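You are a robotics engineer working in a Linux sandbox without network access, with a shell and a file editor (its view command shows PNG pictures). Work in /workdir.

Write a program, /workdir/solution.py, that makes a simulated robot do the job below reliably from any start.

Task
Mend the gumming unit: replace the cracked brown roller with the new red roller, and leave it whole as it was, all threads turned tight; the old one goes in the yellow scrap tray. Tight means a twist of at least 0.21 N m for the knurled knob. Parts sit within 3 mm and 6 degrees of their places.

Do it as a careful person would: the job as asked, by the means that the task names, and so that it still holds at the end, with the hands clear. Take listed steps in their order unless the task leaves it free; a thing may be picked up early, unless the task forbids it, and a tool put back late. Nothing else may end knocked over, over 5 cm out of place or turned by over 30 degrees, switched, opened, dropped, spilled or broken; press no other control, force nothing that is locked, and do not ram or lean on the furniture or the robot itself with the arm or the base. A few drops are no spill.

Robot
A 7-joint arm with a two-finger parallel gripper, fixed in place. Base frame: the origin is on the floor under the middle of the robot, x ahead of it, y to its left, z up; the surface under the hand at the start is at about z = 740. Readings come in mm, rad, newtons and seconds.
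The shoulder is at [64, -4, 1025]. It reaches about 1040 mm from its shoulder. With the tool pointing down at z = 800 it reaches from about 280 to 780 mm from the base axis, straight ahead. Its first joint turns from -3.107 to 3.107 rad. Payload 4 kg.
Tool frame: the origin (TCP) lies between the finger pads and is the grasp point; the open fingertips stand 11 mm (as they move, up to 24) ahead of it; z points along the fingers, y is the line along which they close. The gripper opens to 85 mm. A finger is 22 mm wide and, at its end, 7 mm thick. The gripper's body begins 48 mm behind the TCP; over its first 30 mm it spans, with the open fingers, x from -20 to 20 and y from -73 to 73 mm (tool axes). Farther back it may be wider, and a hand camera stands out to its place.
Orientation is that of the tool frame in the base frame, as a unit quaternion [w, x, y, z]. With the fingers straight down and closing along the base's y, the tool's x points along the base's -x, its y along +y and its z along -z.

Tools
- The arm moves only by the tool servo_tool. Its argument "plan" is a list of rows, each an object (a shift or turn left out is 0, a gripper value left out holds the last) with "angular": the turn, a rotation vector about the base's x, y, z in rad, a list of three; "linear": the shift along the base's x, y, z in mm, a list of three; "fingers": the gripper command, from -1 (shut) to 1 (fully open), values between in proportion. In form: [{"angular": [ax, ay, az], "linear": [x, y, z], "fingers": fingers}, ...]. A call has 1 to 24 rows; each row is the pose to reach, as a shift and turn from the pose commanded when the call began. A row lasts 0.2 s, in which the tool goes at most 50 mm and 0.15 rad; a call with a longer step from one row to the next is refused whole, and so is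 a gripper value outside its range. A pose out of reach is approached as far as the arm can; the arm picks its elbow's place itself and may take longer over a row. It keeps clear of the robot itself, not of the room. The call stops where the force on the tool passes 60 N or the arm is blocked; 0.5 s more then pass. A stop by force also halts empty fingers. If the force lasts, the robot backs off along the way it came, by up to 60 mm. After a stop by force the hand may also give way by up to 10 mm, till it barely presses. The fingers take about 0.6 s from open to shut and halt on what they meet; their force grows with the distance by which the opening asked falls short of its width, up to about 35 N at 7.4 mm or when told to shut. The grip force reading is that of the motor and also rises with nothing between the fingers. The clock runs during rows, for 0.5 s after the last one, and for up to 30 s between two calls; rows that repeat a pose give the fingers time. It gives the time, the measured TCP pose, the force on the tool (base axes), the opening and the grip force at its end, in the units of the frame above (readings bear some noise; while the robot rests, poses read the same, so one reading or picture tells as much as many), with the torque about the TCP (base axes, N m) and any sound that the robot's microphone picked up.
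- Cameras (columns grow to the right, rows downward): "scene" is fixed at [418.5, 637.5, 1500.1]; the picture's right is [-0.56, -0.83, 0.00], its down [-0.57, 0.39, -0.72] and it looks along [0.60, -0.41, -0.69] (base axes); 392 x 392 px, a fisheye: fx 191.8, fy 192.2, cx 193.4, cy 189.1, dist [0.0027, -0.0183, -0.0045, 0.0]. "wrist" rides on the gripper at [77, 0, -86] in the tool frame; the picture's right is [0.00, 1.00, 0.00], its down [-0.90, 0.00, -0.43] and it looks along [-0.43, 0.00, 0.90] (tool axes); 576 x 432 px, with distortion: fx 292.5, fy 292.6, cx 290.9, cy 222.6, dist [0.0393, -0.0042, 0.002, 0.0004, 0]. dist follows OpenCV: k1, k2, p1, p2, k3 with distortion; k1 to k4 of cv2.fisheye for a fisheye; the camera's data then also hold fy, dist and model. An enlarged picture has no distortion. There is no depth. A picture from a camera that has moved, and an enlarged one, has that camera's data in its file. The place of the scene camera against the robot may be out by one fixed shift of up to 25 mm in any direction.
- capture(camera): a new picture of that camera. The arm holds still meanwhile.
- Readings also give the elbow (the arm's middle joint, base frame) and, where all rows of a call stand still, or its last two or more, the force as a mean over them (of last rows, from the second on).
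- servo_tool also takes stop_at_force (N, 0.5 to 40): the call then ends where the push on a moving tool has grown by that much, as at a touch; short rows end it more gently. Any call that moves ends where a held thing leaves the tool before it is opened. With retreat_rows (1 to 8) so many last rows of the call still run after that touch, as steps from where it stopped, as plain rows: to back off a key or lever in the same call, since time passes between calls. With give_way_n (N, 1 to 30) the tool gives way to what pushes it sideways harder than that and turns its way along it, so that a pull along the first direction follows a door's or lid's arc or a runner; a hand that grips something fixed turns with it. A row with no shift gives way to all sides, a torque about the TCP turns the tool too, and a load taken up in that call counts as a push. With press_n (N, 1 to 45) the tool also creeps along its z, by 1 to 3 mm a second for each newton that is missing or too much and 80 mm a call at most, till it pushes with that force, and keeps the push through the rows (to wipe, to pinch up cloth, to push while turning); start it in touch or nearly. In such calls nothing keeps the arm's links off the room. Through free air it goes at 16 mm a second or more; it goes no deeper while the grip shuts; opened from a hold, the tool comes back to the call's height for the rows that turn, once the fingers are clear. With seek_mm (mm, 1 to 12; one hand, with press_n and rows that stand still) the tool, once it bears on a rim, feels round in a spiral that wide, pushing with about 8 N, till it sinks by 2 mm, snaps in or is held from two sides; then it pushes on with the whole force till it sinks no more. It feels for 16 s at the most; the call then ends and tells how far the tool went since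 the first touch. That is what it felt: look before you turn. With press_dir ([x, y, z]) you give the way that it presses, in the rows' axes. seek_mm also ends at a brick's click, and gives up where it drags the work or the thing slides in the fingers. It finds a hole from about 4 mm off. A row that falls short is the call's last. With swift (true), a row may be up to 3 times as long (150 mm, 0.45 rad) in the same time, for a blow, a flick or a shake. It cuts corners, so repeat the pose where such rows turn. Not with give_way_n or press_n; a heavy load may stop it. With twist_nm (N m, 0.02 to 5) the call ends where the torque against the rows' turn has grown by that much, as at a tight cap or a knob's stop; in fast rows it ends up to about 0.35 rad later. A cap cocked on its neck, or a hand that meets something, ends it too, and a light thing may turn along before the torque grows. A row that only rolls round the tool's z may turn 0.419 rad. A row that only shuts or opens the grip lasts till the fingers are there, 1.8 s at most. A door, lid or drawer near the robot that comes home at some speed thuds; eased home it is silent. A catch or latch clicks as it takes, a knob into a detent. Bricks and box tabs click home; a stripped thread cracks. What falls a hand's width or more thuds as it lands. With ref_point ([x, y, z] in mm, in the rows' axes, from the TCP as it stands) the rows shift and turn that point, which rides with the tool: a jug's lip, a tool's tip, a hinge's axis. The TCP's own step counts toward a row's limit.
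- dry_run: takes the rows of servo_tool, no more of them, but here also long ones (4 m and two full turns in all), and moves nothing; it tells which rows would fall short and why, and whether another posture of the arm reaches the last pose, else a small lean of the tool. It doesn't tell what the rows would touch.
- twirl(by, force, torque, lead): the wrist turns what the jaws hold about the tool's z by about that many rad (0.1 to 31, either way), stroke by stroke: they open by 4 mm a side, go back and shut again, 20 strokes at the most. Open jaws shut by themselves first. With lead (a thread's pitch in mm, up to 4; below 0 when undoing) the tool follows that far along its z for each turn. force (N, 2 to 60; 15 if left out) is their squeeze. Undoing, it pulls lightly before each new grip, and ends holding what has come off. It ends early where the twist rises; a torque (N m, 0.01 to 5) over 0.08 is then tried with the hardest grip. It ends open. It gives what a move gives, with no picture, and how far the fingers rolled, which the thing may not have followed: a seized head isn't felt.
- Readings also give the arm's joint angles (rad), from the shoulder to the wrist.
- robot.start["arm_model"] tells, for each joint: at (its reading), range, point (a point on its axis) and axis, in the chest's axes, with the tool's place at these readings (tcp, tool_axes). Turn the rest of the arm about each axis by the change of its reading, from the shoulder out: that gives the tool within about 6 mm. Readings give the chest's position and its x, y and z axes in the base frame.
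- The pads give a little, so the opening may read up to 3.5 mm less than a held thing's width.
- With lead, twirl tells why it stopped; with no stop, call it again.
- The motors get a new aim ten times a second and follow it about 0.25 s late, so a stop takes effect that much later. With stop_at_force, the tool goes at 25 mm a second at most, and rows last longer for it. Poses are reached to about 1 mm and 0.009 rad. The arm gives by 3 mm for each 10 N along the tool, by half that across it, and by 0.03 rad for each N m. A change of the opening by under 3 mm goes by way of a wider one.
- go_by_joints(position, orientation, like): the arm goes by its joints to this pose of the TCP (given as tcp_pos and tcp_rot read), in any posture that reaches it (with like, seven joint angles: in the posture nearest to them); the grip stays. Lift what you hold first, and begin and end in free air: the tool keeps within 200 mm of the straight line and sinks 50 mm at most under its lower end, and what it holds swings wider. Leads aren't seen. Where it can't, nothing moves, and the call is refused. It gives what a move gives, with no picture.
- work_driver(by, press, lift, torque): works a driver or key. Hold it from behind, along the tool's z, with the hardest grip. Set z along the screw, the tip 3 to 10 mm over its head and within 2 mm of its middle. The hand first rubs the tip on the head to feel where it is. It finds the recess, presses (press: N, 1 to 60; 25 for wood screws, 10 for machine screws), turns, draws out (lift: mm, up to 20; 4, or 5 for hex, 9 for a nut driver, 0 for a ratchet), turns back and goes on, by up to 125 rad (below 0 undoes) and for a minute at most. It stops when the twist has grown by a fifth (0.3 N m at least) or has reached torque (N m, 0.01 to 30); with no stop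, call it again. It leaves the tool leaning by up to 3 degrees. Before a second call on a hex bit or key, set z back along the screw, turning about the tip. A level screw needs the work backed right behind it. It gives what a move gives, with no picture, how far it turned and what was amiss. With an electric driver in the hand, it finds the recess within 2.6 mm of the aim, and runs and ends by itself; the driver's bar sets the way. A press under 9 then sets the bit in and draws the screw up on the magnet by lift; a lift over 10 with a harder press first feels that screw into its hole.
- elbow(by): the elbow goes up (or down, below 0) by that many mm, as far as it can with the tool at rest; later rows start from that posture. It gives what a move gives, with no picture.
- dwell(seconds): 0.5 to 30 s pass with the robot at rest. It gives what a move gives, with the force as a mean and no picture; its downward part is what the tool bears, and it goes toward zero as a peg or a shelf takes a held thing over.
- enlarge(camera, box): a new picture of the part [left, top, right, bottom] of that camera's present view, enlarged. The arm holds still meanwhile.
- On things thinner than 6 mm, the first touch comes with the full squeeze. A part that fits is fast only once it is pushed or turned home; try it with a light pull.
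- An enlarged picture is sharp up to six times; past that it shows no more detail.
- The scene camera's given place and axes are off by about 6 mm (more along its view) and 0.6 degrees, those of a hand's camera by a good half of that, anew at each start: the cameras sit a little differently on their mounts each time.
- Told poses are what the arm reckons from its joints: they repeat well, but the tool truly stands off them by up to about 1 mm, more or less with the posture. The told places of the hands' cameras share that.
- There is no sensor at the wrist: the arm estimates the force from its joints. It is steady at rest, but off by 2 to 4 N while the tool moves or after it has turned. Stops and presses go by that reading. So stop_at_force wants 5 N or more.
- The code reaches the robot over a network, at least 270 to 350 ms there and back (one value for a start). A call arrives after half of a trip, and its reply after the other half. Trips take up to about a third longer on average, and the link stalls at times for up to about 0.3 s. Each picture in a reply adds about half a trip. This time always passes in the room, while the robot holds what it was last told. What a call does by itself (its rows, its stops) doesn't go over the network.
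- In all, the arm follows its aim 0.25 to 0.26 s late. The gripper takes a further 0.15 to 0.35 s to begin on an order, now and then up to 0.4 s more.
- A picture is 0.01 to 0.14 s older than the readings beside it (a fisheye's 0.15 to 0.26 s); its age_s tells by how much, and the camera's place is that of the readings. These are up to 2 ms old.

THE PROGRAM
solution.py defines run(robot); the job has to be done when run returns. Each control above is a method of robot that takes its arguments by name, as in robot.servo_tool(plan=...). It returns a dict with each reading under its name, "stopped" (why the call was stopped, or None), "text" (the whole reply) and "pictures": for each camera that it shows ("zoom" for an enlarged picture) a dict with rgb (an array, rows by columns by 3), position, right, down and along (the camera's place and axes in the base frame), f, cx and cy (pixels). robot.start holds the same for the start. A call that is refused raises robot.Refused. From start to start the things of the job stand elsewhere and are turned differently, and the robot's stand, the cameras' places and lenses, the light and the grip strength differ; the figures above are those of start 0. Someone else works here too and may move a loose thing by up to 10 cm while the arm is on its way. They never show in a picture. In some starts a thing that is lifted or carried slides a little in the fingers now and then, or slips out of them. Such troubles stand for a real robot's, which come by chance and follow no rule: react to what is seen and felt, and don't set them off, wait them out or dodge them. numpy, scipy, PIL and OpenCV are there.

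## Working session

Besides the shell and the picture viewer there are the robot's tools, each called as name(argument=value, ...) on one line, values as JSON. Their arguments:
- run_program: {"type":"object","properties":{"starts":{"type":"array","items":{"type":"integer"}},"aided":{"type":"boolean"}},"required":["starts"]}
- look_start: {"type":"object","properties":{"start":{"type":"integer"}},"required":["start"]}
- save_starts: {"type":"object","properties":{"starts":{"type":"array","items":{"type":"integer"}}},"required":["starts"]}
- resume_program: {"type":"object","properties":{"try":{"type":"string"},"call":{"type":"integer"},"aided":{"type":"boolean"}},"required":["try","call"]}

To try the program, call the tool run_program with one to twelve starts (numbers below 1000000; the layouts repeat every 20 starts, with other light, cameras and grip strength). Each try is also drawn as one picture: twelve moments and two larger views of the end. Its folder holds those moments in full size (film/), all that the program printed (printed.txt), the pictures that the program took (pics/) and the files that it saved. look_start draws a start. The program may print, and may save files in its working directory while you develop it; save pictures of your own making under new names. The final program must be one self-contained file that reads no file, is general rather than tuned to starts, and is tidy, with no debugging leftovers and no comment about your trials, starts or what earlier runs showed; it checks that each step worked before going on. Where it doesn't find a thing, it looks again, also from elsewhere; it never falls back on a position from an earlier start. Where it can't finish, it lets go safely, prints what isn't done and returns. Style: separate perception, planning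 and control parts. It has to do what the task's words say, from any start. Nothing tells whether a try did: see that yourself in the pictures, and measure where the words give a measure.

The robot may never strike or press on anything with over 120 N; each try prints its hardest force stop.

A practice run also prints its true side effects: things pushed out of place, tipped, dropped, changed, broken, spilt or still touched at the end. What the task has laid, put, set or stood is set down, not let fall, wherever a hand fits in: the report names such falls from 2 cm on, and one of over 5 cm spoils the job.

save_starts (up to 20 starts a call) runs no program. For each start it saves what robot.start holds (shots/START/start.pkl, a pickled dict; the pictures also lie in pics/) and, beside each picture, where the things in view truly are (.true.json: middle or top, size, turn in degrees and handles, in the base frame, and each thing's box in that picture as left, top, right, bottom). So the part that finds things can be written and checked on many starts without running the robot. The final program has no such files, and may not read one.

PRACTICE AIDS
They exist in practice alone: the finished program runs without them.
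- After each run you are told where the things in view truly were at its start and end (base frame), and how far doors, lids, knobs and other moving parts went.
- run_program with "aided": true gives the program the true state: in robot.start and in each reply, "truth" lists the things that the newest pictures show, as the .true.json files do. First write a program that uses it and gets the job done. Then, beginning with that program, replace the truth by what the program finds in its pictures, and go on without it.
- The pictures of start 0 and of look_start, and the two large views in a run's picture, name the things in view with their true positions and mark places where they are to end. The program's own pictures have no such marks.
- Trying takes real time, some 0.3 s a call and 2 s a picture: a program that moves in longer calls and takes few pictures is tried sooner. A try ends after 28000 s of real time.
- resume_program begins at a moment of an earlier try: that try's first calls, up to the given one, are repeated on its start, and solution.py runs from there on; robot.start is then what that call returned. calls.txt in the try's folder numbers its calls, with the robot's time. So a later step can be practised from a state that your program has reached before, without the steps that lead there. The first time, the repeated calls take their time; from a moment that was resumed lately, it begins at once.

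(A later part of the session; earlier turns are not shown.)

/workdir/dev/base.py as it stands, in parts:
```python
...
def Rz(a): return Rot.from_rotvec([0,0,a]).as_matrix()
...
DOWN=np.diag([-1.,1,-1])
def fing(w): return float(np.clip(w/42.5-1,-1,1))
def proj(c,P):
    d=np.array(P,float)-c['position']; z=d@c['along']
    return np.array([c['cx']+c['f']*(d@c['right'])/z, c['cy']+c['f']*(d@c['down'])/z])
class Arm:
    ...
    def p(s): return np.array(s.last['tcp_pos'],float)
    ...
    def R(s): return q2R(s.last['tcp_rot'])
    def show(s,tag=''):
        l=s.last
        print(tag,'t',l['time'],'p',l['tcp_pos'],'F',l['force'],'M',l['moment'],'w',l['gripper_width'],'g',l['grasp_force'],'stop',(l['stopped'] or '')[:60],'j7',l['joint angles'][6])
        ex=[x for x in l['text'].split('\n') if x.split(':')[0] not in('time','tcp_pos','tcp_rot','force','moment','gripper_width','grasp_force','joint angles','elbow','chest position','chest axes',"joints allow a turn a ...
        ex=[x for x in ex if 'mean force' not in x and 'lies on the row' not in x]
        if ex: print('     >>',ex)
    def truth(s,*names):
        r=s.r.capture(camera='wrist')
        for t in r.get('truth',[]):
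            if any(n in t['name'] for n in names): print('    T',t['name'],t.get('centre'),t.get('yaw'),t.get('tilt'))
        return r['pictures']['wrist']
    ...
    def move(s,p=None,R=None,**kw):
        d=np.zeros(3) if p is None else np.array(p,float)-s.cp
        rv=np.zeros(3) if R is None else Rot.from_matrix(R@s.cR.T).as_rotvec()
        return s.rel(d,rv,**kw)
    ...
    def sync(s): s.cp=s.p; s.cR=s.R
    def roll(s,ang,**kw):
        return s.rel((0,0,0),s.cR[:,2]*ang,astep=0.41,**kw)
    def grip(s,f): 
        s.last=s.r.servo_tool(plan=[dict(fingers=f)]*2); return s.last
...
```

resume_program(try="runs/010_start4", call=246, aided=true)

```text
start 4: the program ran to its end; ended at 618 s after 61 calls; force stops 0; side effects: none; picture: runs/014_start4/film.png
truly, at the start (base frame, mm): red roller middle [644.0, -346.0, 764.0], turned -25.0 degrees; blue roller middle [580.0, -90.0, 814.0], turned -90.0 degrees; bearing keeper middle [580.0, 15.0, 833.0], turned -90.0 degrees; bearing keeper middle [580.0, -195.0, 833.0], turned -90.0 degrees; knurled knob middle [553.0, 15.0, 849.0], turned -90.0 degrees; knurled knob middle [553.0, -195.0, 849.0], turned -90.0 degrees; cracked brown roller middle [580.0, -90.0, 778.0], turned -90.0 degrees; scrap top [640.0, 250.0, 744.0], turned -90.0 degrees; roller frame middle [580.0, -90.0, 796.0], turned -90.0 degrees
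truly, at the end (base frame, mm): blue roller middle [420.0, -109.0, 758.0], turned -90.0 degrees; bearing keeper middle [580.0, 15.0, 833.0], turned -90.0 degrees; bearing keeper middle [640.0, 119.0, 747.0], turned -90.0 degrees; knurled knob middle [553.0, 15.0, 851.0], turned -137.0 degrees; knurled knob middle [439.0, 130.0, 749.0], turned 94.0 degrees; cracked brown roller middle [640.0, 250.0, 762.0], turned 0.0 degrees; roller frame middle [580.0, -90.0, 796.0], turned -90.0 degrees; yellow scrap tray middle [640.0, 250.0, 755.0], turned -90.0 degrees; roller leaflet middle [893.0, -63.0, 873.0], turned -83.0 degrees; roller cradle middle [661.0, -384.0, 755.0], turned 2.0 degrees
0.15, -0.09] w 26.4 g 39.7 stop  j7 1.307
turned t 542.1 p [553.2, 14.5, 869.1] F [1.1, -3.2, -0.1] M [0.45, 0.22, 0.22] w 26.4 g 40.0 stop stopped in row 3: the torque grew by the amount asked; the c j7 0.935
     >> ['stopped in row 3: the torque grew by the amount asked; the commanded pose is now the measured one']
    T knurled knob [553.0, 15.0, 853.0] 23.0 0
    T knurled knob [439.0, 130.0, 749.0] 94.0 0
shut t 551.9 p [553.1, 15.0, 868.4] F [0.0, 0.4, -0.3] M [0.0, -0.02, 0.14] w 27.2 g 40.0 stop  j7 1.464
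turned t 556.1 p [553.2, 15.5, 867.8] F [1.2, 3.1, 0.8] M [-0.09, 0.02, 0.17] w 26.9 g 39.7 stop  j7 -1.452
    T knurled knob [553.0, 15.0, 852.0] 129.0 0
    T knurled knob [439.0, 130.0, 749.0] 94.0 0
shut t 566.6 p [553.1, 15.2, 867.7] F [-0.1, 1.0, 0.5] M [-0.15, -0.15, 0.03] w 26.9 g 39.8 stop  j7 1.363
turned t 570.8 p [553.0, 15.4, 867.1] F [-0.4, -0.4, 0.1] M [0.33, 0.23, 0.02] w 26.4 g 39.6 stop  j7 -1.468
    T knurled knob [553.0, 15.0, 852.0] -124.0 0
    T knurled knob [439.0, 130.0, 749.0] 94.0 0
shut t 580.7 p [553.2, 14.8, 867.0] F [4.7, -0.7, -0.2] M [0.22, 0.38, -0.04] w 26.4 g 39.2 stop  j7 1.354
turned t 586.9 p [553.2, 15.9, 866.6] F [-2.7, 2.6, 0.8] M [-0.03, -0.21, 0.17] w 26.4 g 40.2 stop stopped in row 11: the torque grew by the amount asked; the  j7 -1.497
     >> ['stopped in row 11: the torque grew by the amount asked; the commanded pose is now the measured one']
    T knurled knob [553.0, 15.0, 851.0] -17.0 0
    T knurled knob [439.0, 130.0, 749.0] 94.0 0
held t 589.3 p [553.2, 15.9, 866.6] F [-1.8, 1.0, 0.5] M [-0.01, -0.24, 0.17] w 26.4 g 39.7 stop  j7 -1.496
more t 592.2 p [553.2, 15.9, 866.6] F [-0.9, 0.3, 0.0] M [0.22, -0.09, 0.1] w 26.4 g 40.3 stop  j7 -1.524
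more t 595.1 p [553.2, 15.8, 866.5] F [-0.4, 0.1, 0.3] M [0.08, -0.11, 0.12] w 26.4 g 40.0 stop  j7 -1.553
more t 598.0 p [553.3, 15.8, 866.5] F [0.0, 0.0, 0.6] M [0.14, -0.1, 0.02] w 26.4 g 39.9 stop  j7 -1.58
released t 601.5 p [553.3, 15.8, 866.6] F [-0.1, 0.5, 0.7] M [0.09, -0.03, 0.03] w 38.4 g 0.0 stop  j7 -1.58
    T knurled knob [553.0, 15.0, 851.0] -22.0 0
    T knurled knob [439.0, 130.0, 749.0] 94.0 0
    T roller frame [580.0, -90.0, 796.0] -90.0 0
twirl t 617.5 p [552.9, 15.4, 866.1] F [1.1, 3.2, -0.6] M [-0.52, 0.04, 0.1] w 40.5 g 0.1 stop  j7 -2.505
     >> ['fingers rolled: 2.007', 'strokes: 2']
    T knurled knob [553.0, 15.0, 851.0] -137.0 0
    T knurled knob [439.0, 130.0, 749.0] 94.0 0
    T roller frame [580.0, -90.0, 796.0] -90.0 0
```

```bash
cd /workdir; D=$(ls -d runs/* | tail -1); cat $D/printed.txt | grep -v "640.0, 119.0\|439.0, 130"| cut -c1-190 | head -24; python3 -c "
import pickle,numpy as np,json,cv2
from PIL import Image
L=[]
for s in range(80):
    d=pickle.load(open(f'shots/{s}/start.pkl','rb')); i=d['pictures']['wrist']['rgb']
    L.append((np.median(i[100:300,200:400].reshape(-1,3),0),s,i))
L.sort(key=lambda x:x[0].sum())
print([(s,m.astype(int).tolist()) for m,s,i in L[:6]+L[-10:]])
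sel=L[:4]+L[-8:]
ims=[cv2.resize(i,(432,324)) for m,s,i in sel]
Image.fromarray(np.vstack([np.hstack(ims[k:k+4]) for k in (0,4,8)])).save('pics/m.png')
for s in (0,20,40,60,10,30,17,37):
    T={t['name']:t.get('centre',t.get('top')) for c in ('scene','wrist') for t in json.load(open(f'shots/{s}/pics/000_{c}.true.json'))['things']}
    d=pickle.load(open(f'shots/{s}/start.pkl','rb'))
    print(s,T.get('red roller'),T.get('blue roller'),T.get('scrap'),d['tcp_pos'],d['pictures']['wrist']['f'],d['pictures']['wrist']['dist'])
"
```

```text
begin t 487.4 p [553.4, 15.1, 871.9] F [0.0, -2.1, 0.7] M [0.44, -0.1, 0.05] w 28.1 g 39.6 stop stopped in row 12: the force on the tool changed by as much  j7 -0.009
    T knurled knob [553.0, 15.0, 855.0] 88.0 0
shut t 494.8 p [553.1, 15.1, 871.5] F [2.7, 1.1, -0.7] M [-0.33, 0.2, -0.07] w 26.9 g 40.0 stop  j7 1.422
turned t 501.4 p [553.4, 15.5, 871.1] F [-1.9, 0.0, 1.2] M [-0.01, -0.23, 0.06] w 26.9 g 39.7 stop  j7 -1.501
    T knurled knob [553.0, 15.0, 854.0] -163.0 0
shut t 511.4 p [553.4, 14.9, 870.8] F [-1.6, -1.8, 0.5] M [0.18, -0.24, 0.02] w 26.9 g 40.3 stop  j7 1.312
turned t 516.6 p [553.5, 15.8, 870.3] F [-2.1, 2.5, 2.0] M [-0.31, -0.14, 0.17] w 26.4 g 40.2 stop stopped in row 11: the torque grew by the amount asked; the  j7 -1.504
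     >> ['stopped in row 11: the torque grew by the amount asked; the commanded pose is now the measured one']
    T knurled knob [553.0, 15.0, 854.0] -55.0 0
shut t 526.5 p [553.4, 14.9, 869.6] F [1.4, 2.3, 2.3] M [-0.32, 0.08, 0.05] w 26.4 g 39.5 stop  j7 1.307
turned t 530.5 p [553.1, 15.6, 868.8] F [0.3, 1.4, -1.0] M [0.06, -0.19, -0.01] w 26.4 g 40.1 stop  j7 -1.501
    T knurled knob [553.0, 15.0, 853.0] 53.0 0
shut t 540.5 p [553.5, 14.6, 869.1] F [0.1, -0.6, -0.7] M [0.13, -0.15, -0.09] w 26.4 g 39.7 stop  j7 1.307
turned t 542.1 p [553.2, 14.5, 869.1] F [1.1, -3.2, -0.1] M [0.45, 0.22, 0.22] w 26.4 g 40.0 stop stopped in row 3: the torque grew by the amount asked; the c j7 0.935
     >> ['stopped in row 3: the torque grew by the amount asked; the commanded pose is now the measured one']
    T knurled knob [553.0, 15.0, 853.0] 23.0 0
shut t 551.9 p [553.1, 15.0, 868.4] F [0.0, 0.4, -0.3] M [0.0, -0.02, 0.14] w 27.2 g 40.0 stop  j7 1.464
turned t 556.1 p [553.2, 15.5, 867.8] F [1.2, 3.1, 0.8] M [-0.09, 0.02, 0.17] w 26.9 g 39.7 stop  j7 -1.452
    T knurled knob [553.0, 15.0, 852.0] 129.0 0
shut t 566.6 p [553.1, 15.2, 867.7] F [-0.1, 1.0, 0.5] M [-0.15, -0.15, 0.03] w 26.9 g 39.8 stop  j7 1.363
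turned t 570.8 p [553.0, 15.4, 867.1] F [-0.4, -0.4, 0.1] M [0.33, 0.23, 0.02] w 26.4 g 39.6 stop  j7 -1.468
    T knurled knob [553.0, 15.0, 852.0] -124.0 0
shut t 580.7 p [553.2, 14.8, 867.0] F [4.7, -0.7, -0.2] M [0.22, 0.38, -0.04] w 26.4 g 39.2 stop  j7 1.354
turned t 586.9 p [553.2, 15.9, 866.6] F [-2.7, 2.6, 0.8] M [-0.03, -0.21, 0.17] w 26.4 g 40.2 stop stopped in row 11: the torque grew by the amount asked; the  j7 -1.497
[(14, [89, 99, 79]), (7, [92, 108, 96]), (16, [102, 116, 93]), (32, [111, 117, 87]), (50, [106, 114, 101]), (38, [103, 122, 99]), (65, [141, 166, 145]), (5, [140, 168, 147]), (68, [145, 168, 145]), (9, [148, 168, 146]), (52, [148, 172, 147]), (70, [138, 175, 158]), (73, [146, 175, 166]), (2, [170, 192, 164]), (64, [168, 201, 187]), (3, [255, 255, 255])]
0 [413.0, -92.0, 758.0] [580.0, -40.0, 814.0] [640.0, 300.0, 744.0] [322.0, 282.5, 1142.1] 292.5 [ 0.0393 -0.0042  0.002   0.0004  0.    ]
20 [413.0, -92.0, 758.0] [580.0, -40.0, 814.0] [640.0, 300.0, 744.0] [376.3, 19.4, 1129.6] 292.5 [ 0.0393 -0.0042  0.002   0.0004  0.    ]
40 [413.0, -92.0, 758.0] [580.0, -40.0, 814.0] [640.0, 300.0, 744.0] [362.9, 100.0, 1141.6] 292.5 [ 0.0393 -0.0042  0.002   0.0004  0.    ]
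60 [413.0, -92.0, 758.0] [580.0, -40.0, 814.0] [640.0, 300.0, 744.0] [447.1, 107.4, 1107.4] 292.5 [ 0.0393 -0.0042  0.002   0.0004  0.    ]
10 [640.0, -198.0, 758.0] [630.0, -40.0, 814.0] [638.0, 163.0, 744.0] [420.8, 343.6, 1068.4] 292.5 [ 0.0393 -0.0042  0.002   0.0004  0.    ]
30 [640.0, -198.0, 758.0] [630.0, -40.0, 814.0] [638.0, 163.0, 744.0] [395.7, 233.8, 1138.9] 292.5 [ 0.0393 -0.0042  0.002   0.0004  0.    ]
17 [489.0, -60.0, 758.0] [630.0, -40.0, 814.0] [690.0, 300.0, 744.0] [420.7, -23.4, 1071.6] 292.5 [ 0.0393 -0.0042  0.002   0.0004  0.    ]
37 [489.0, -60.0, 758.0] [630.0, -40.0, 814.0] [690.0, 300.0, 744.0] [458.8, 291.6, 1082.6] 292.5 [ 0.0393 -0.0042  0.002   0.0004  0.    ]
```

View /workdir/pics/m.png

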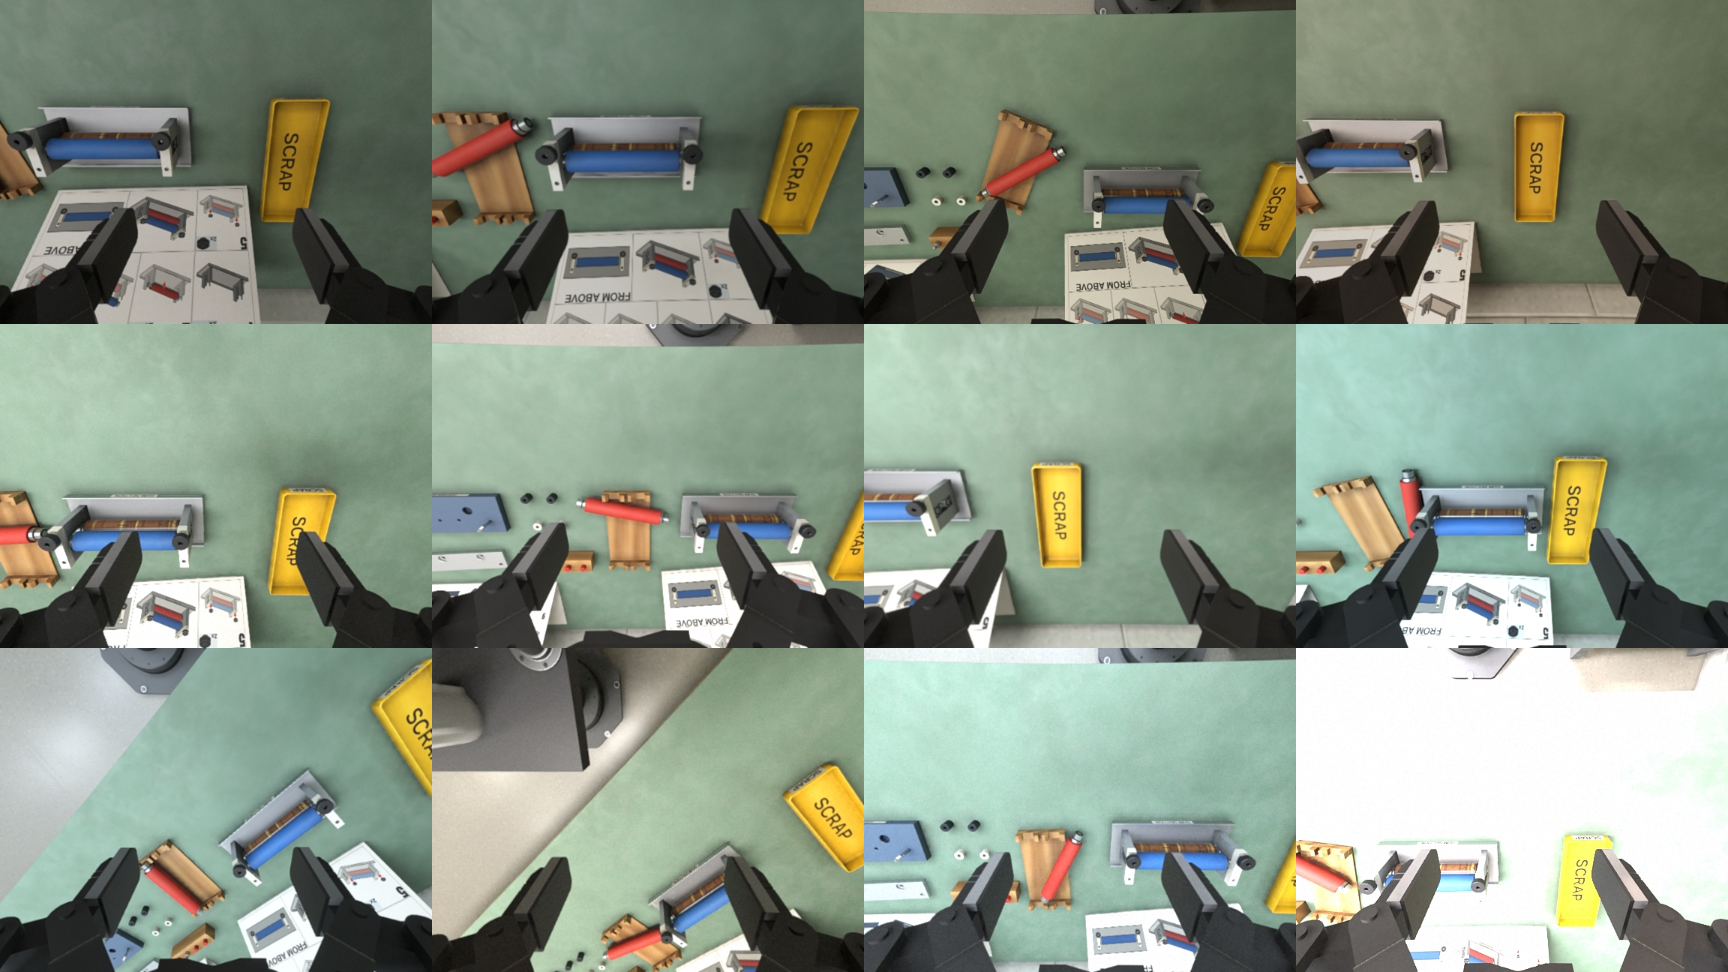

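```bash
cd /workdir; tail -2 runs/014_start4/calls.txt; cat > dev/e10.py <<'E'
R0=Rz(np.pi)@DOWN
def yaw(a): return Rot.from_matrix(a.R@R0.T).as_rotvec()[2]
def run(robot):
    a=Arm(robot)
    for i in range(3):
        a.last=robot.twirl(by=14,force=30,torque=0.3,lead=1); a.show('twirl');  a.truth('knob','frame')
        if a.last['stopped']: break
    a.sync(); a.roll(yaw(a)); a.move([553,15,865.5],R0,hold=1)
    for k in range(3): a.last=robot.dwell(seconds=0.5); a.show('open')
    a.grip(-1); a.show('shut'); a.truth('knob')
    for k in range(16):
        a.roll(0.02 if k<10 else 0.1,hold=2); print(round(yaw(a),3),end=' '); a.show('')
        if k%3==2: a.truth('knob','frame')
    a.grip(fing(38)); a.show('released'); a.truth('knob','frame')
E
cat dev/base.py dev/e10.py > solution.py
```

```text
306 617.5 s twirl
307 617.8 s capture
```

resume_program(try="runs/014_start4", call=307, aided=true)

```text
start 4: the program ran to its end; ended at 711 s after 32 calls; force stops 0; side effects: none; picture: runs/015_start4/film.png
truly, at the start (base frame, mm): red roller middle [644.0, -346.0, 764.0], turned -25.0 degrees; blue roller middle [580.0, -90.0, 814.0], turned -90.0 degrees; bearing keeper middle [580.0, 15.0, 833.0], turned -90.0 degrees; bearing keeper middle [580.0, -195.0, 833.0], turned -90.0 degrees; knurled knob middle [553.0, 15.0, 849.0], turned -90.0 degrees; knurled knob middle [553.0, -195.0, 849.0], turned -90.0 degrees; cracked brown roller middle [580.0, -90.0, 778.0], turned -90.0 degrees; scrap top [640.0, 250.0, 744.0], turned -90.0 degrees; roller frame middle [580.0, -90.0, 796.0], turned -90.0 degrees
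truly, at the end (base frame, mm): red roller middle [644.0, -346.0, 764.0], turned -25.0 degrees; blue roller middle [420.0, -109.0, 758.0], turned -90.0 degrees; bearing keeper middle [579.0, 15.0, 833.0], turned -91.0 degrees; bearing keeper middle [640.0, 119.0, 747.0], turned -90.0 degrees; knurled knob middle [552.0, 15.0, 849.0], turned 30.0 degrees; knurled knob middle [439.0, 130.0, 749.0], turned 94.0 degrees; cracked brown roller middle [640.0, 250.0, 762.0], turned 0.0 degrees; scrap top [640.0, 250.0, 744.0], turned -90.0 degrees; roller frame middle [580.0, -90.0, 796.0], turned -90.0 degrees; yellow scrap tray middle [640.0, 250.0, 755.0], turned -90.0 degrees; roller leaflet middle [893.0, -63.0, 873.0], turned -83.0 degrees; roller cradle middle [661.0, -384.0, 755.0], turned 2.0 degrees
 p [552.4, 15.3, 866.2] F [-2.3, -1.6, 3.3] M [0.4, -0.42, 0.37] w 27.5 g 39.9 stop  j7 -0.574
    T knurled knob [552.0, 15.0, 849.0] 45.0 0
    T knurled knob [439.0, 130.0, 749.0] 94.0 0
    T roller frame [580.0, -90.0, 796.0] -90.0 0
-0.066  t 689.6 p [552.4, 15.3, 866.1] F [-3.4, -0.3, 4.0] M [0.41, -0.4, 0.18] w 27.5 g 40.3 stop  j7 -0.59
-0.088  t 691.1 p [552.4, 15.3, 866.1] F [-3.5, -2.4, 2.8] M [0.57, -0.37, 0.02] w 27.5 g 40.0 stop  j7 -0.606
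-0.104  t 692.5 p [552.3, 15.3, 866.1] F [-4.1, 0.9, 1.3] M [0.47, -0.26, 0.22] w 27.5 g 40.3 stop  j7 -0.62
    T knurled knob [552.0, 15.0, 849.0] 42.0 0
    T knurled knob [439.0, 130.0, 749.0] 94.0 0
    T roller frame [580.0, -90.0, 796.0] -90.0 0
-0.126  t 694.5 p [552.3, 15.2, 866.1] F [-3.8, 1.0, 2.2] M [0.52, -0.21, 0.13] w 27.5 g 39.7 stop  j7 -0.634
-0.144  t 695.9 p [552.4, 15.3, 866.0] F [-2.6, 1.5, 1.1] M [0.45, -0.18, 0.33] w 27.5 g 40.1 stop  j7 -0.653
-0.166  t 697.3 p [552.3, 15.3, 866.0] F [-2.7, 0.9, 2.3] M [0.67, -0.22, 0.31] w 27.5 g 40.0 stop  j7 -0.667
    T knurled knob [552.0, 15.0, 849.0] 41.0 0
    T knurled knob [439.0, 130.0, 749.0] 94.0 0
    T roller frame [580.0, -90.0, 796.0] -90.0 0
-0.188  t 699.3 p [552.4, 15.3, 865.9] F [-3.2, -0.5, 2.3] M [0.79, -0.24, 0.17] w 28.1 g 39.6 stop  j7 -0.684
-0.289  t 700.7 p [552.5, 15.3, 865.8] F [-2.1, -0.4, 0.0] M [0.43, -0.33, 0.35] w 28.1 g 40.2 stop  j7 -0.768
-0.399  t 702.2 p [553.0, 15.2, 865.7] F [-0.4, -0.5, 0.0] M [0.18, -0.03, 0.13] w 27.5 g 39.9 stop  j7 -0.86
    T knurled knob [552.0, 15.0, 849.0] 40.0 0
    T knurled knob [439.0, 130.0, 749.0] 94.0 0
    T roller frame [580.0, -90.0, 796.0] -90.0 0
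-0.497  t 704.2 p [553.0, 15.2, 865.7] F [-1.1, -0.7, 0.6] M [0.41, -0.2, 0.16] w 26.9 g 39.9 stop  j7 -0.956
-0.588  t 705.6 p [553.0, 15.2, 865.7] F [-2.1, -3.1, 1.2] M [0.57, -0.51, 0.49] w 26.9 g 39.7 stop  j7 -1.03
-0.683  t 707.0 p [553.0, 15.1, 865.7] F [-1.6, -2.1, 0.4] M [0.64, -0.6, 0.58] w 26.9 g 40.0 stop  j7 -1.108
    T knurled knob [552.0, 15.0, 849.0] 35.0 0
    T knurled knob [439.0, 130.0, 749.0] 94.0 0
    T roller frame [580.0, -90.0, 796.0] -90.0 0
-0.784  t 709.0 p [552.9, 15.1, 865.6] F [-1.1, -2.3, 0.6] M [0.38, 0.27, 0.46] w 26.9 g 39.8 stop  j7 -1.19
released t 710.6 p [552.9, 15.1, 865.7] F [-1.4, -1.3, 0.2] M [0.44, -0.01, 0.13] w 38.4 g 0.0 stop  j7 -1.201
    T knurled knob [552.0, 15.0, 849.0] 30.0 0
    T knurled knob [439.0, 130.0, 749.0] 94.0 0
    T roller frame [580.0, -90.0, 796.0] -90.0 0
```

```bash
cd /workdir; D=$(ls -d runs/* | tail -1); cat $D/printed.txt | grep -v "640.0, 119.0\|439.0, 130"| cut -c1-250 | head -24
```

```text
twirl t 672.9 p [552.7, 15.2, 863.7] F [-1.0, 1.0, -0.7] M [-0.17, -0.2, 0.16] w 40.5 g 0.0 stop the twist at the wrist rose to the torque asked for j7 -1.578
     >> ['fingers rolled: 9.25', 'strokes: 5', 'stopped: the twist at the wrist rose to the torque asked for']
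    T knurled knob [552.0, 15.0, 849.0] 48.0 0
    T roller frame [580.0, -90.0, 796.0] -90.0 0
open t 678.3 p [552.6, 15.0, 865.3] F [-1.7, -2.3, 0.5] M [0.6, -0.16, 0.05] w 40.5 g 0.0 stop  j7 -0.529
open t 679.6 p [552.6, 15.0, 865.2] F [-1.5, -2.3, 0.7] M [0.62, -0.17, 0.03] w 40.5 g 0.1 stop  j7 -0.529
open t 681.0 p [552.5, 15.0, 865.2] F [-1.5, -2.4, 0.7] M [0.59, -0.14, 0.01] w 40.5 g 0.0 stop  j7 -0.529
shut t 682.8 p [552.4, 15.3, 866.2] F [-2.7, 1.2, -0.1] M [0.32, -0.55, 0.13] w 27.5 g 39.6 stop  j7 -0.532
    T knurled knob [552.0, 15.0, 849.0] 48.0 0
-0.008  t 684.8 p [552.4, 15.3, 866.2] F [-2.8, -1.4, 1.9] M [0.6, -0.36, 0.32] w 27.5 g 39.9 stop  j7 -0.541
-0.026  t 686.2 p [552.4, 15.3, 866.2] F [-2.5, -2.5, 4.3] M [0.7, -0.31, 0.32] w 27.5 g 39.9 stop  j7 -0.557
-0.048  t 687.7 p [552.4, 15.3, 866.2] F [-2.3, -1.6, 3.3] M [0.4, -0.42, 0.37] w 27.5 g 39.9 stop  j7 -0.574
    T knurled knob [552.0, 15.0, 849.0] 45.0 0
    T roller frame [580.0, -90.0, 796.0] -90.0 0
-0.066  t 689.6 p [552.4, 15.3, 866.1] F [-3.4, -0.3, 4.0] M [0.41, -0.4, 0.18] w 27.5 g 40.3 stop  j7 -0.59
-0.088  t 691.1 p [552.4, 15.3, 866.1] F [-3.5, -2.4, 2.8] M [0.57, -0.37, 0.02] w 27.5 g 40.0 stop  j7 -0.606
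-0.104  t 692.5 p [552.3, 15.3, 866.1] F [-4.1, 0.9, 1.3] M [0.47, -0.26, 0.22] w 27.5 g 40.3 stop  j7 -0.62
    T knurled knob [552.0, 15.0, 849.0] 42.0 0
    T roller frame [580.0, -90.0, 796.0] -90.0 0
-0.126  t 694.5 p [552.3, 15.2, 866.1] F [-3.8, 1.0, 2.2] M [0.52, -0.21, 0.13] w 27.5 g 39.7 stop  j7 -0.634
-0.144  t 695.9 p [552.4, 15.3, 866.0] F [-2.6, 1.5, 1.1] M [0.45, -0.18, 0.33] w 27.5 g 40.1 stop  j7 -0.653
-0.166  t 697.3 p [552.3, 15.3, 866.0] F [-2.7, 0.9, 2.3] M [0.67, -0.22, 0.31] w 27.5 g 40.0 stop  j7 -0.667
    T knurled knob [552.0, 15.0, 849.0] 41.0 0
    T roller frame [580.0, -90.0, 796.0] -90.0 0
```

```bash
mkdir -p /workdir/src; cd /workdir; cat > src/p1_geometry.py <<'E'
from dataclasses import dataclass

import cv2
import numpy as np
from scipy import ndimage
from scipy.spatial.transform import Rotation

# ======================================================================================
# Geometry: poses, solids and the shapes of the parts (mm, rad)
# ======================================================================================

UP = np.array([0.0, 0.0, 1.0])


def turn(vector):
    return Rotation.from_rotvec(vector).as_matrix()


def turn_vector(matrix):
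    return Rotation.from_matrix(matrix).as_rotvec()


def wrap(angle):
    return (angle + np.pi) % (2 * np.pi) - np.pi


class Pose:
    """A rigid placement: p is the origin, the columns of R are the axes."""

    def __init__(self, p=(0, 0, 0), R=None):
        self.p = np.array(p, float)
        self.R = np.eye(3) if R is None else np.array(R, float)

    @classmethod
    def level(cls, p, yaw=0.0):
        return cls(p, turn(UP * yaw))

    def __matmul__(self, other):
        return Pose(self(other.p), self.R @ other.R)

    def __call__(self, points):
        return np.asarray(points, float) @ self.R.T + self.p

    def local(self, points):
        return (np.asarray(points, float) - self.p) @ self.R

    def inverse(self):
        return Pose(-self.p @ self.R, self.R.T)

    def shifted(self, shift):
        return Pose(self.p + shift, self.R)

    def raised(self, height):
        return self.shifted(UP * height)

    def at_height(self, z):
        return self.raised(z - self.p[2])

    def nudged(self, step):
        """Shifted and turned along its own axes by (x, y, z, about x, about y, about z)."""
        return self @ Pose(step[:3], turn(step[3:]))

    @property
    def yaw(self):
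        return np.arctan2(-self.R[0, 1], self.R[1, 1])


class Box:
    """A block along the axes of its part."""

    def __init__(self, corner, opposite):
        self.lo, self.hi = np.minimum(corner, opposite).astype(float), np.maximum(corner, opposite).astype(float)

    def corners(self):
        return np.array(np.meshgrid(*zip(self.lo, self.hi))).reshape(3, -1).T

    def distance(self, points):
        return np.linalg.norm(np.maximum(0, np.maximum(self.lo - points, points - self.hi)), axis=1)

    def edges(self, eye, step):
        """Points along the edges, each with the direction of its edge."""
        points, directions = [], []
        for axis, direction in enumerate(np.eye(3)):
            length = self.hi[axis] - self.lo[axis]
            count = int(length / step)
            for corner in self.corners():
                if corner[axis] == self.lo[axis] and count:
                    points.append(corner + np.outer((np.arange(count) + 0.5) * length / count, direction))
                    directions.append(np.tile(direction, (count, 1)))
        return np.vstack(points), np.vstack(directions)

    def hides(self, eye, points):
        rays = points - eye + 1e-9
        a, b = (self.lo + 0.1 - eye) / rays, (self.hi - 0.1 - eye) / rays
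        return np.maximum(np.minimum(a, b).max(1), 0) < np.minimum(np.maximum(a, b).min(1), 1)


class Rod:
    """A cylinder along one axis of its part. One of no length is a ring drawn on a face."""

    def __init__(self, axis, start, end, radius, centre=(0, 0, 0)):
        self.axis = np.eye(3)[axis]
        self.across = np.delete(np.eye(3), axis, 0)
        self.start, self.end = sorted((start, end))
        self.radius, self.centre = radius, np.array(centre, float)

    def distance(self, points):
        along = (points - self.centre) @ self.axis
        out = np.linalg.norm((points - self.centre) @ self.across.T, axis=1) - self.radius
        return np.hypot(np.maximum(out, 0), np.maximum(0, np.maximum(self.start - along, along - self.end)))

    def edges(self, eye, step):
        """Points along the rims and along the two sides as seen from the eye."""
        angles = np.linspace(0, 2 * np.pi, max(12, int(2 * np.pi * self.radius / step)), endpoint=False)
        spokes = np.c_[np.cos(angles), np.sin(angles)] @ self.across
        points = [self.centre + self.axis * at + self.radius * spokes for at in {self.start, self.end}]
        directions = [np.cross(self.axis, spokes)] * len(points)
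        sight = self.across @ (eye - self.centre)
        count = int((self.end - self.start) / step)
        if count and np.hypot(*sight) > self.radius:
            along = self.start + (np.arange(count) + 0.5) * (self.end - self.start) / count
            for side in (-1, 1):
                angle = np.arctan2(sight[1], sight[0]) + side * np.arccos(self.radius / np.hypot(*sight))
                spoke = np.array([np.cos(angle), np.sin(angle)]) @ self.across
                points.append(self.centre + self.radius * spoke + np.outer(along, self.axis))
                directions.append(np.tile(self.axis, (count, 1)))
        return np.vstack(points), np.vstack(directions)

    def hides(self, eye, points):
        if self.end - self.start < 0.3:
            return np.zeros(len(points), bool)
        origin, rays = eye - self.centre, points - eye + 1e-9
        ends = (np.array([[self.start + 0.1], [self.end - 0.1]]) - origin @ self.axis) / (rays @ self.axis)
        o, r = self.across @ origin, rays @ self.across.T
        a, b = (r * r).sum(1), r @ o
        half = np.sqrt(np.maximum(b * b - a * (o @ o - (self.radius - 0.1) ** 2), 0))
        return np.maximum(np.maximum(ends.min(0), (-b - half) / a), 0) < \
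            np.minimum(np.minimum(ends.max(0), (-b + half) / a), 1)

E
cat > dev/shapes.py <<'E'
D=dict(floor=4.,rim=14.,rimw=3.,slot=11.3,sill=27.,pin=97.,stud=111.,cham=2.5,hole=3.6,holec=4.5,kr=13.9,kc=1.0,kz=6.,kb=8.,kh=3.2,khc=4.3,rl=90.,rc=1.5,cr=14.,cl=95.,br=11.,bl=99.,bu=60.,bv=135.,cw=8.,cu=40.,sc=1.0)
def shapes(D):
    g=type('g',(),D)
    F=[Box((-g.bu+g.rimw,-g.bv,0),(g.bu-g.rimw,g.bv,g.floor))]
    for s in(-1,1):
        F.append(Box((s*(g.bu-g.rimw),-g.bv,0),(s*g.bu,g.bv,g.rim)))
        y=105*s
        F.append(Box((-g.slot,y-g.cw,g.floor),(g.slot,y+g.cw,g.sill)))
        for t in (-1,1):
            F.append(Box((t*g.slot,y-g.cw,g.floor),(t*g.cu,y+g.cw,86)))
        F+= [Rod(2,86,g.stud-g.sc,3,(-27,y,0)),Rod(2,g.stud,g.stud,3-g.sc,(-27,y,0)),Rod(2,86,g.pin-g.sc,3,(27,y,0)),Rod(2,g.pin,g.pin,3-g.sc,(27,y,0))]
    K=[Box((-40,-8,0),(40,8,14))]+[Rod(2,14-dz,14-dz,r,(x,0,0)) for x in(-27,27) for r,dz in((g.holec,0),)]
    N=[Rod(2,0,g.kz,g.kb),Rod(2,g.kz,18-g.kc,g.kr),Rod(2,18,18,g.kr-g.kc),Rod(2,18,18,g.khc)]
    Rl=[Rod(0,-g.rl+g.rc,g.rl-g.rc,18),Rod(0,-g.rl,g.rl,18-g.rc)]+[Rod(0,s*g.rl,s*g.cl,g.cr) for s in(-1,1)]+[Rod(0,s*g.bl,s*111,g.br) for s in(-1,1)]
    return F,K,N,Rl
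E
cat > dev/ov1.py <<'E'
import json,sys
from PIL import Image
exec(open('src/p1_geometry.py').read()); exec(open('dev/shapes.py').read())
def load(f):
    c=json.load(open(f+'.json')); rgb=np.array(Image.open(f+'.png').convert('RGB'))
    if c.get('dist') is not None and 'zoom' not in f:
        Km=np.array([[c['f'],0,c['cx']],[0,c['fy'],c['cy']],[0,0,1]]); Kn=Km.copy(); Kn[1,1]=c['f']
        rgb=cv2.undistort(rgb,Km,np.array(c['dist']),None,Kn)
    R=np.array([c['right'],c['down'],c['along']]).T; u,s,vt=np.linalg.svd(R)
    return dict(rgb=rgb,cam=Pose(c['position'],u@vt),f=c['f'],c=np.array([c['cx'],c['cy']]))
def proj(v,cam,P):
    q=cam.local(P); return v['c']+v['f']*q[:,:2]/q[:,2:]
def visible(parts,eye,step):
    out=[]
    for i,(sh,pose) in enumerate(parts):
        for j,s in enumerate(sh):
            P,T=s.edges(pose.local(eye),step); W=pose(P); ok=np.ones(len(P),bool)
            for sh2,p2 in parts:
                e=p2.local(eye); L=p2.local(W)
                for s2 in sh2: ok&=~s2.hides(e,L)
            out.append((i,j,W[ok],T[ok]@pose.R.T))
    return out
def draw(v,cam,parts,step=1.0,S=2):
    im=cv2.resize(v['rgb'],None,fx=S,fy=S,interpolation=cv2.INTER_CUBIC)
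    for i,j,W,T in visible(parts,cam.p,step):
        if len(W):
            for u in ((proj(v,cam,W)+0.5)*S-0.5):
                if abs(u).max()<5000: cv2.circle(im,(int(round(u[0])),int(round(u[1]))),1,(255,0,255),-1)
    return im
E
cat > dev/t1.py <<'E'
exec(open('dev/ov1.py').read())
F,K,N,Rl=shapes(D)
U=Pose.level((580,-90,740))
def unit(st):
    P=[(F,U)]
    if 'r' in st: P+=[(Rl,U@Pose.level((0,0,38),np.pi/2))]
    if 'b' in st: P+=[(Rl,U@Pose.level((0,0,74),np.pi/2))]
    if 'k' in st: P+=[(K,U@Pose((0,y,86))) for y in(-105,105)]
    if 'n' in st: P+=[(N,U@Pose((-27,y,100))) for y in(-105,105)]
    return P
L=[('runs/003_start4/pics/007_zoom','rbkn'),('runs/003_start4/pics/010_zoom','rbkn'),('runs/004_start4/pics/014_zoom','rbkn'),('runs/004_start4/pics/019_zoom','rbkn'),('runs/005_start4/pics/011_zoom','rbkn'),('runs/008_start4/pics/152_zoom','rbk'),('runs/008_start4/pics/225_zoom',''),('runs/008_start4/pics/230_zoom',''),('runs/008_start4/pics/206_wrist','r'),('runs/008_start4/pics/232_wrist',''),('runs/003_start4/pics/017_wrist','rbkn'),('runs/003_start4/pics/014_wrist','rbkn')]
V=[(load(f),st) for f,st in L]
def grad(v,uv,n,rng):
    if 'b' not in v: v['b']=cv2.GaussianBlur(v['rgb'].astype(np.float32),(0,0),1.0)
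    s=np.arange(-rng-2,rng+2.01,0.5)
    X=uv[:,None,:]+s[None,:,None]*n[:,None,:]
    pr=cv2.remap(v['b'],X[...,0].astype(np.float32),X[...,1].astype(np.float32),cv2.INTER_LINEAR,borderMode=cv2.BORDER_REPLICATE)
    g=np.linalg.norm(pr[:,2:]-pr[:,:-2],axis=2); s=s[1:-1]
    pk=(g[:,1:-1]>=g[:,2:])&(g[:,1:-1]>g[:,:-2])&(g[:,1:-1]>3)
    off=s[1:-1]+0.25*(g[:,2:]-g[:,:-2])/np.maximum(2*g[:,1:-1]-g[:,2:]-g[:,:-2],1e-6)
    sc=pk*np.minimum(g[:,1:-1],12)*np.exp(-0.5*(off/(rng/2))**2)
    k=sc.argmax(1); r=np.arange(len(k))
    return off[r,k],sc[r,k]>0
def meas(v,cam,parts,rng_mm):
    E=visible(parts,cam.p,1.0); W=np.vstack([e[2] for e in E]); T=np.vstack([e[3] for e in E]); ids=np.concatenate([[e[0]*100+e[1]]*len(e[2]) for e in E])
    uv=proj(v,cam,W); t=proj(v,cam,W+T*0.1)-uv; t/=np.linalg.norm(t,axis=1)[:,None]; n=np.c_[-t[:,1],t[:,0]]
    ok=(uv>5).all(1)&(uv<[570,426]).all(1)&(cam.local(W)[:,2]>10)
    W,uv,n,ids=W[ok],uv[ok],n[ok],ids[ok]
    sc=v['f']/np.median(cam.local(W)[:,2])
    d,good=grad(v,uv,n,max(2,rng_mm*sc))
    return W[good],(uv+d[:,None]*n)[good],n[good],sc
from scipy.optimize import least_squares
x=np.zeros(6)
if __name__=='__main__':
  for rng in (6,5,4,3,2,1.5,1,1):
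    M=[meas(v,v['cam'].nudged(x),unit(st),rng) for v,st in V]
    def res(x): return np.concatenate([((proj(v,v['cam'].nudged(x),W)-uv)*n).sum(1)/sc for (v,st),(W,uv,n,sc) in zip(V,M)])
    r=least_squares(res,x,loss='cauchy',f_scale=rng/4,x_scale=[1,1,1,.005,.005,.005]); x=r.x; print(rng,x.round(4),np.median(abs(r.fun)))
  cams=[]
  for v,st in V:
    y=x.copy()
    for rng in (1.5,1,1,0.7):
        W,uv,n,sc=meas(v,v['cam'].nudged(y),unit(st),rng)
        r=least_squares(lambda y: np.r_[((proj(v,v['cam'].nudged(y),W)-uv)*n).sum(1)/sc,(y-x)/[3,3,3,.005,.005,.005]*0.3],y,loss='cauchy',f_scale=rng/4,x_scale=[1,1,1,.005,.005,.005]); y=r.x
    print((y-x).round(3),np.median(abs(r.fun)).round(3)); cams.append(v['cam'].nudged(y))
  import pickle; pickle.dump([(c.p,c.R) for c in cams],open('dev/cams.pkl','wb'))
  ims=[draw(V[i][0],cams[i],unit(V[i][1]),1.5,1.5)[:645,:860] for i in (3,4,5,7)]
  Image.fromarray(np.vstack([np.hstack(ims[:2]),np.hstack(ims[2:])])).save('pics/m.png')
E
python3 dev/t1.py
```

```text
6 [-1.2998e+00 -6.7600e-02  4.2820e+00  2.0000e-03  2.6000e-03  2.3000e-03] 1.100674558725121
5 [-1.3092e+00  1.9710e-01  6.6948e+00  4.4000e-03  1.6000e-03  1.2000e-03] 0.8123202772730275
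4 [-1.3999e+00  2.9460e-01  7.6991e+00  5.2000e-03  1.8000e-03  3.0000e-04] 0.7406997562337432
3 [-1.4248e+00  9.8000e-02  8.1700e+00  4.4000e-03  1.7000e-03  1.0000e-04] 0.6902996246078553
2 [-1.4623e+00 -3.7880e-01  8.3311e+00  2.2000e-03  1.7000e-03  3.0000e-04] 0.6213662218008286
1.5 [-1.3633e+00 -1.2864e+00  8.4393e+00 -2.3000e-03  1.1000e-03  9.0000e-04] 0.5597196879180206
1 [-1.3330e+00 -1.8579e+00  8.4166e+00 -5.2000e-03  9.0000e-04  1.3000e-03] 0.49423092987613537
1 [-1.2867e+00 -2.0261e+00  8.3537e+00 -6.0000e-03  6.0000e-04  1.2000e-03] 0.49453269366927205
[ 0.391 -0.431 -0.127 -0.002 -0.002 -0.001] 0.188
[ 1.014  1.381  0.177  0.009 -0.006 -0.004] 0.139
[-2.445e+00  6.630e-01 -3.730e-01  2.000e-03  1.200e-02 -3.000e-03] 0.113
[ 1.626  0.128  0.259  0.003 -0.007 -0.003] 0.22
[ 0.571  3.133  0.17   0.019 -0.005  0.012] 0.153
[-2.310e-01 -1.153e+00 -1.088e+00 -6.000e-03 -1.000e-03 -1.000e-03] 0.195
[-1.730e-01  7.495e+00 -9.185e+00  3.400e-02  2.000e-03 -3.000e-03] 0.156
[-1.069 -0.043  1.719 -0.002  0.008  0.007] 0.139
[-4.242e+00  1.133e+00  4.350e-01 -1.000e-03  1.900e-02 -0.000e+00] 0.505
[-3.130e-01  3.485e+00 -2.511e+00  9.000e-03  1.000e-03 -2.000e-03] 0.617
[ 1.755e+00 -4.650e-01  2.400e-01 -1.000e-03 -4.000e-03 -1.000e-03] 0.652
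[ 9.980e-01  2.498e+00 -4.770e-01  1.200e-02 -4.000e-03 -2.000e-03] 0.476
```

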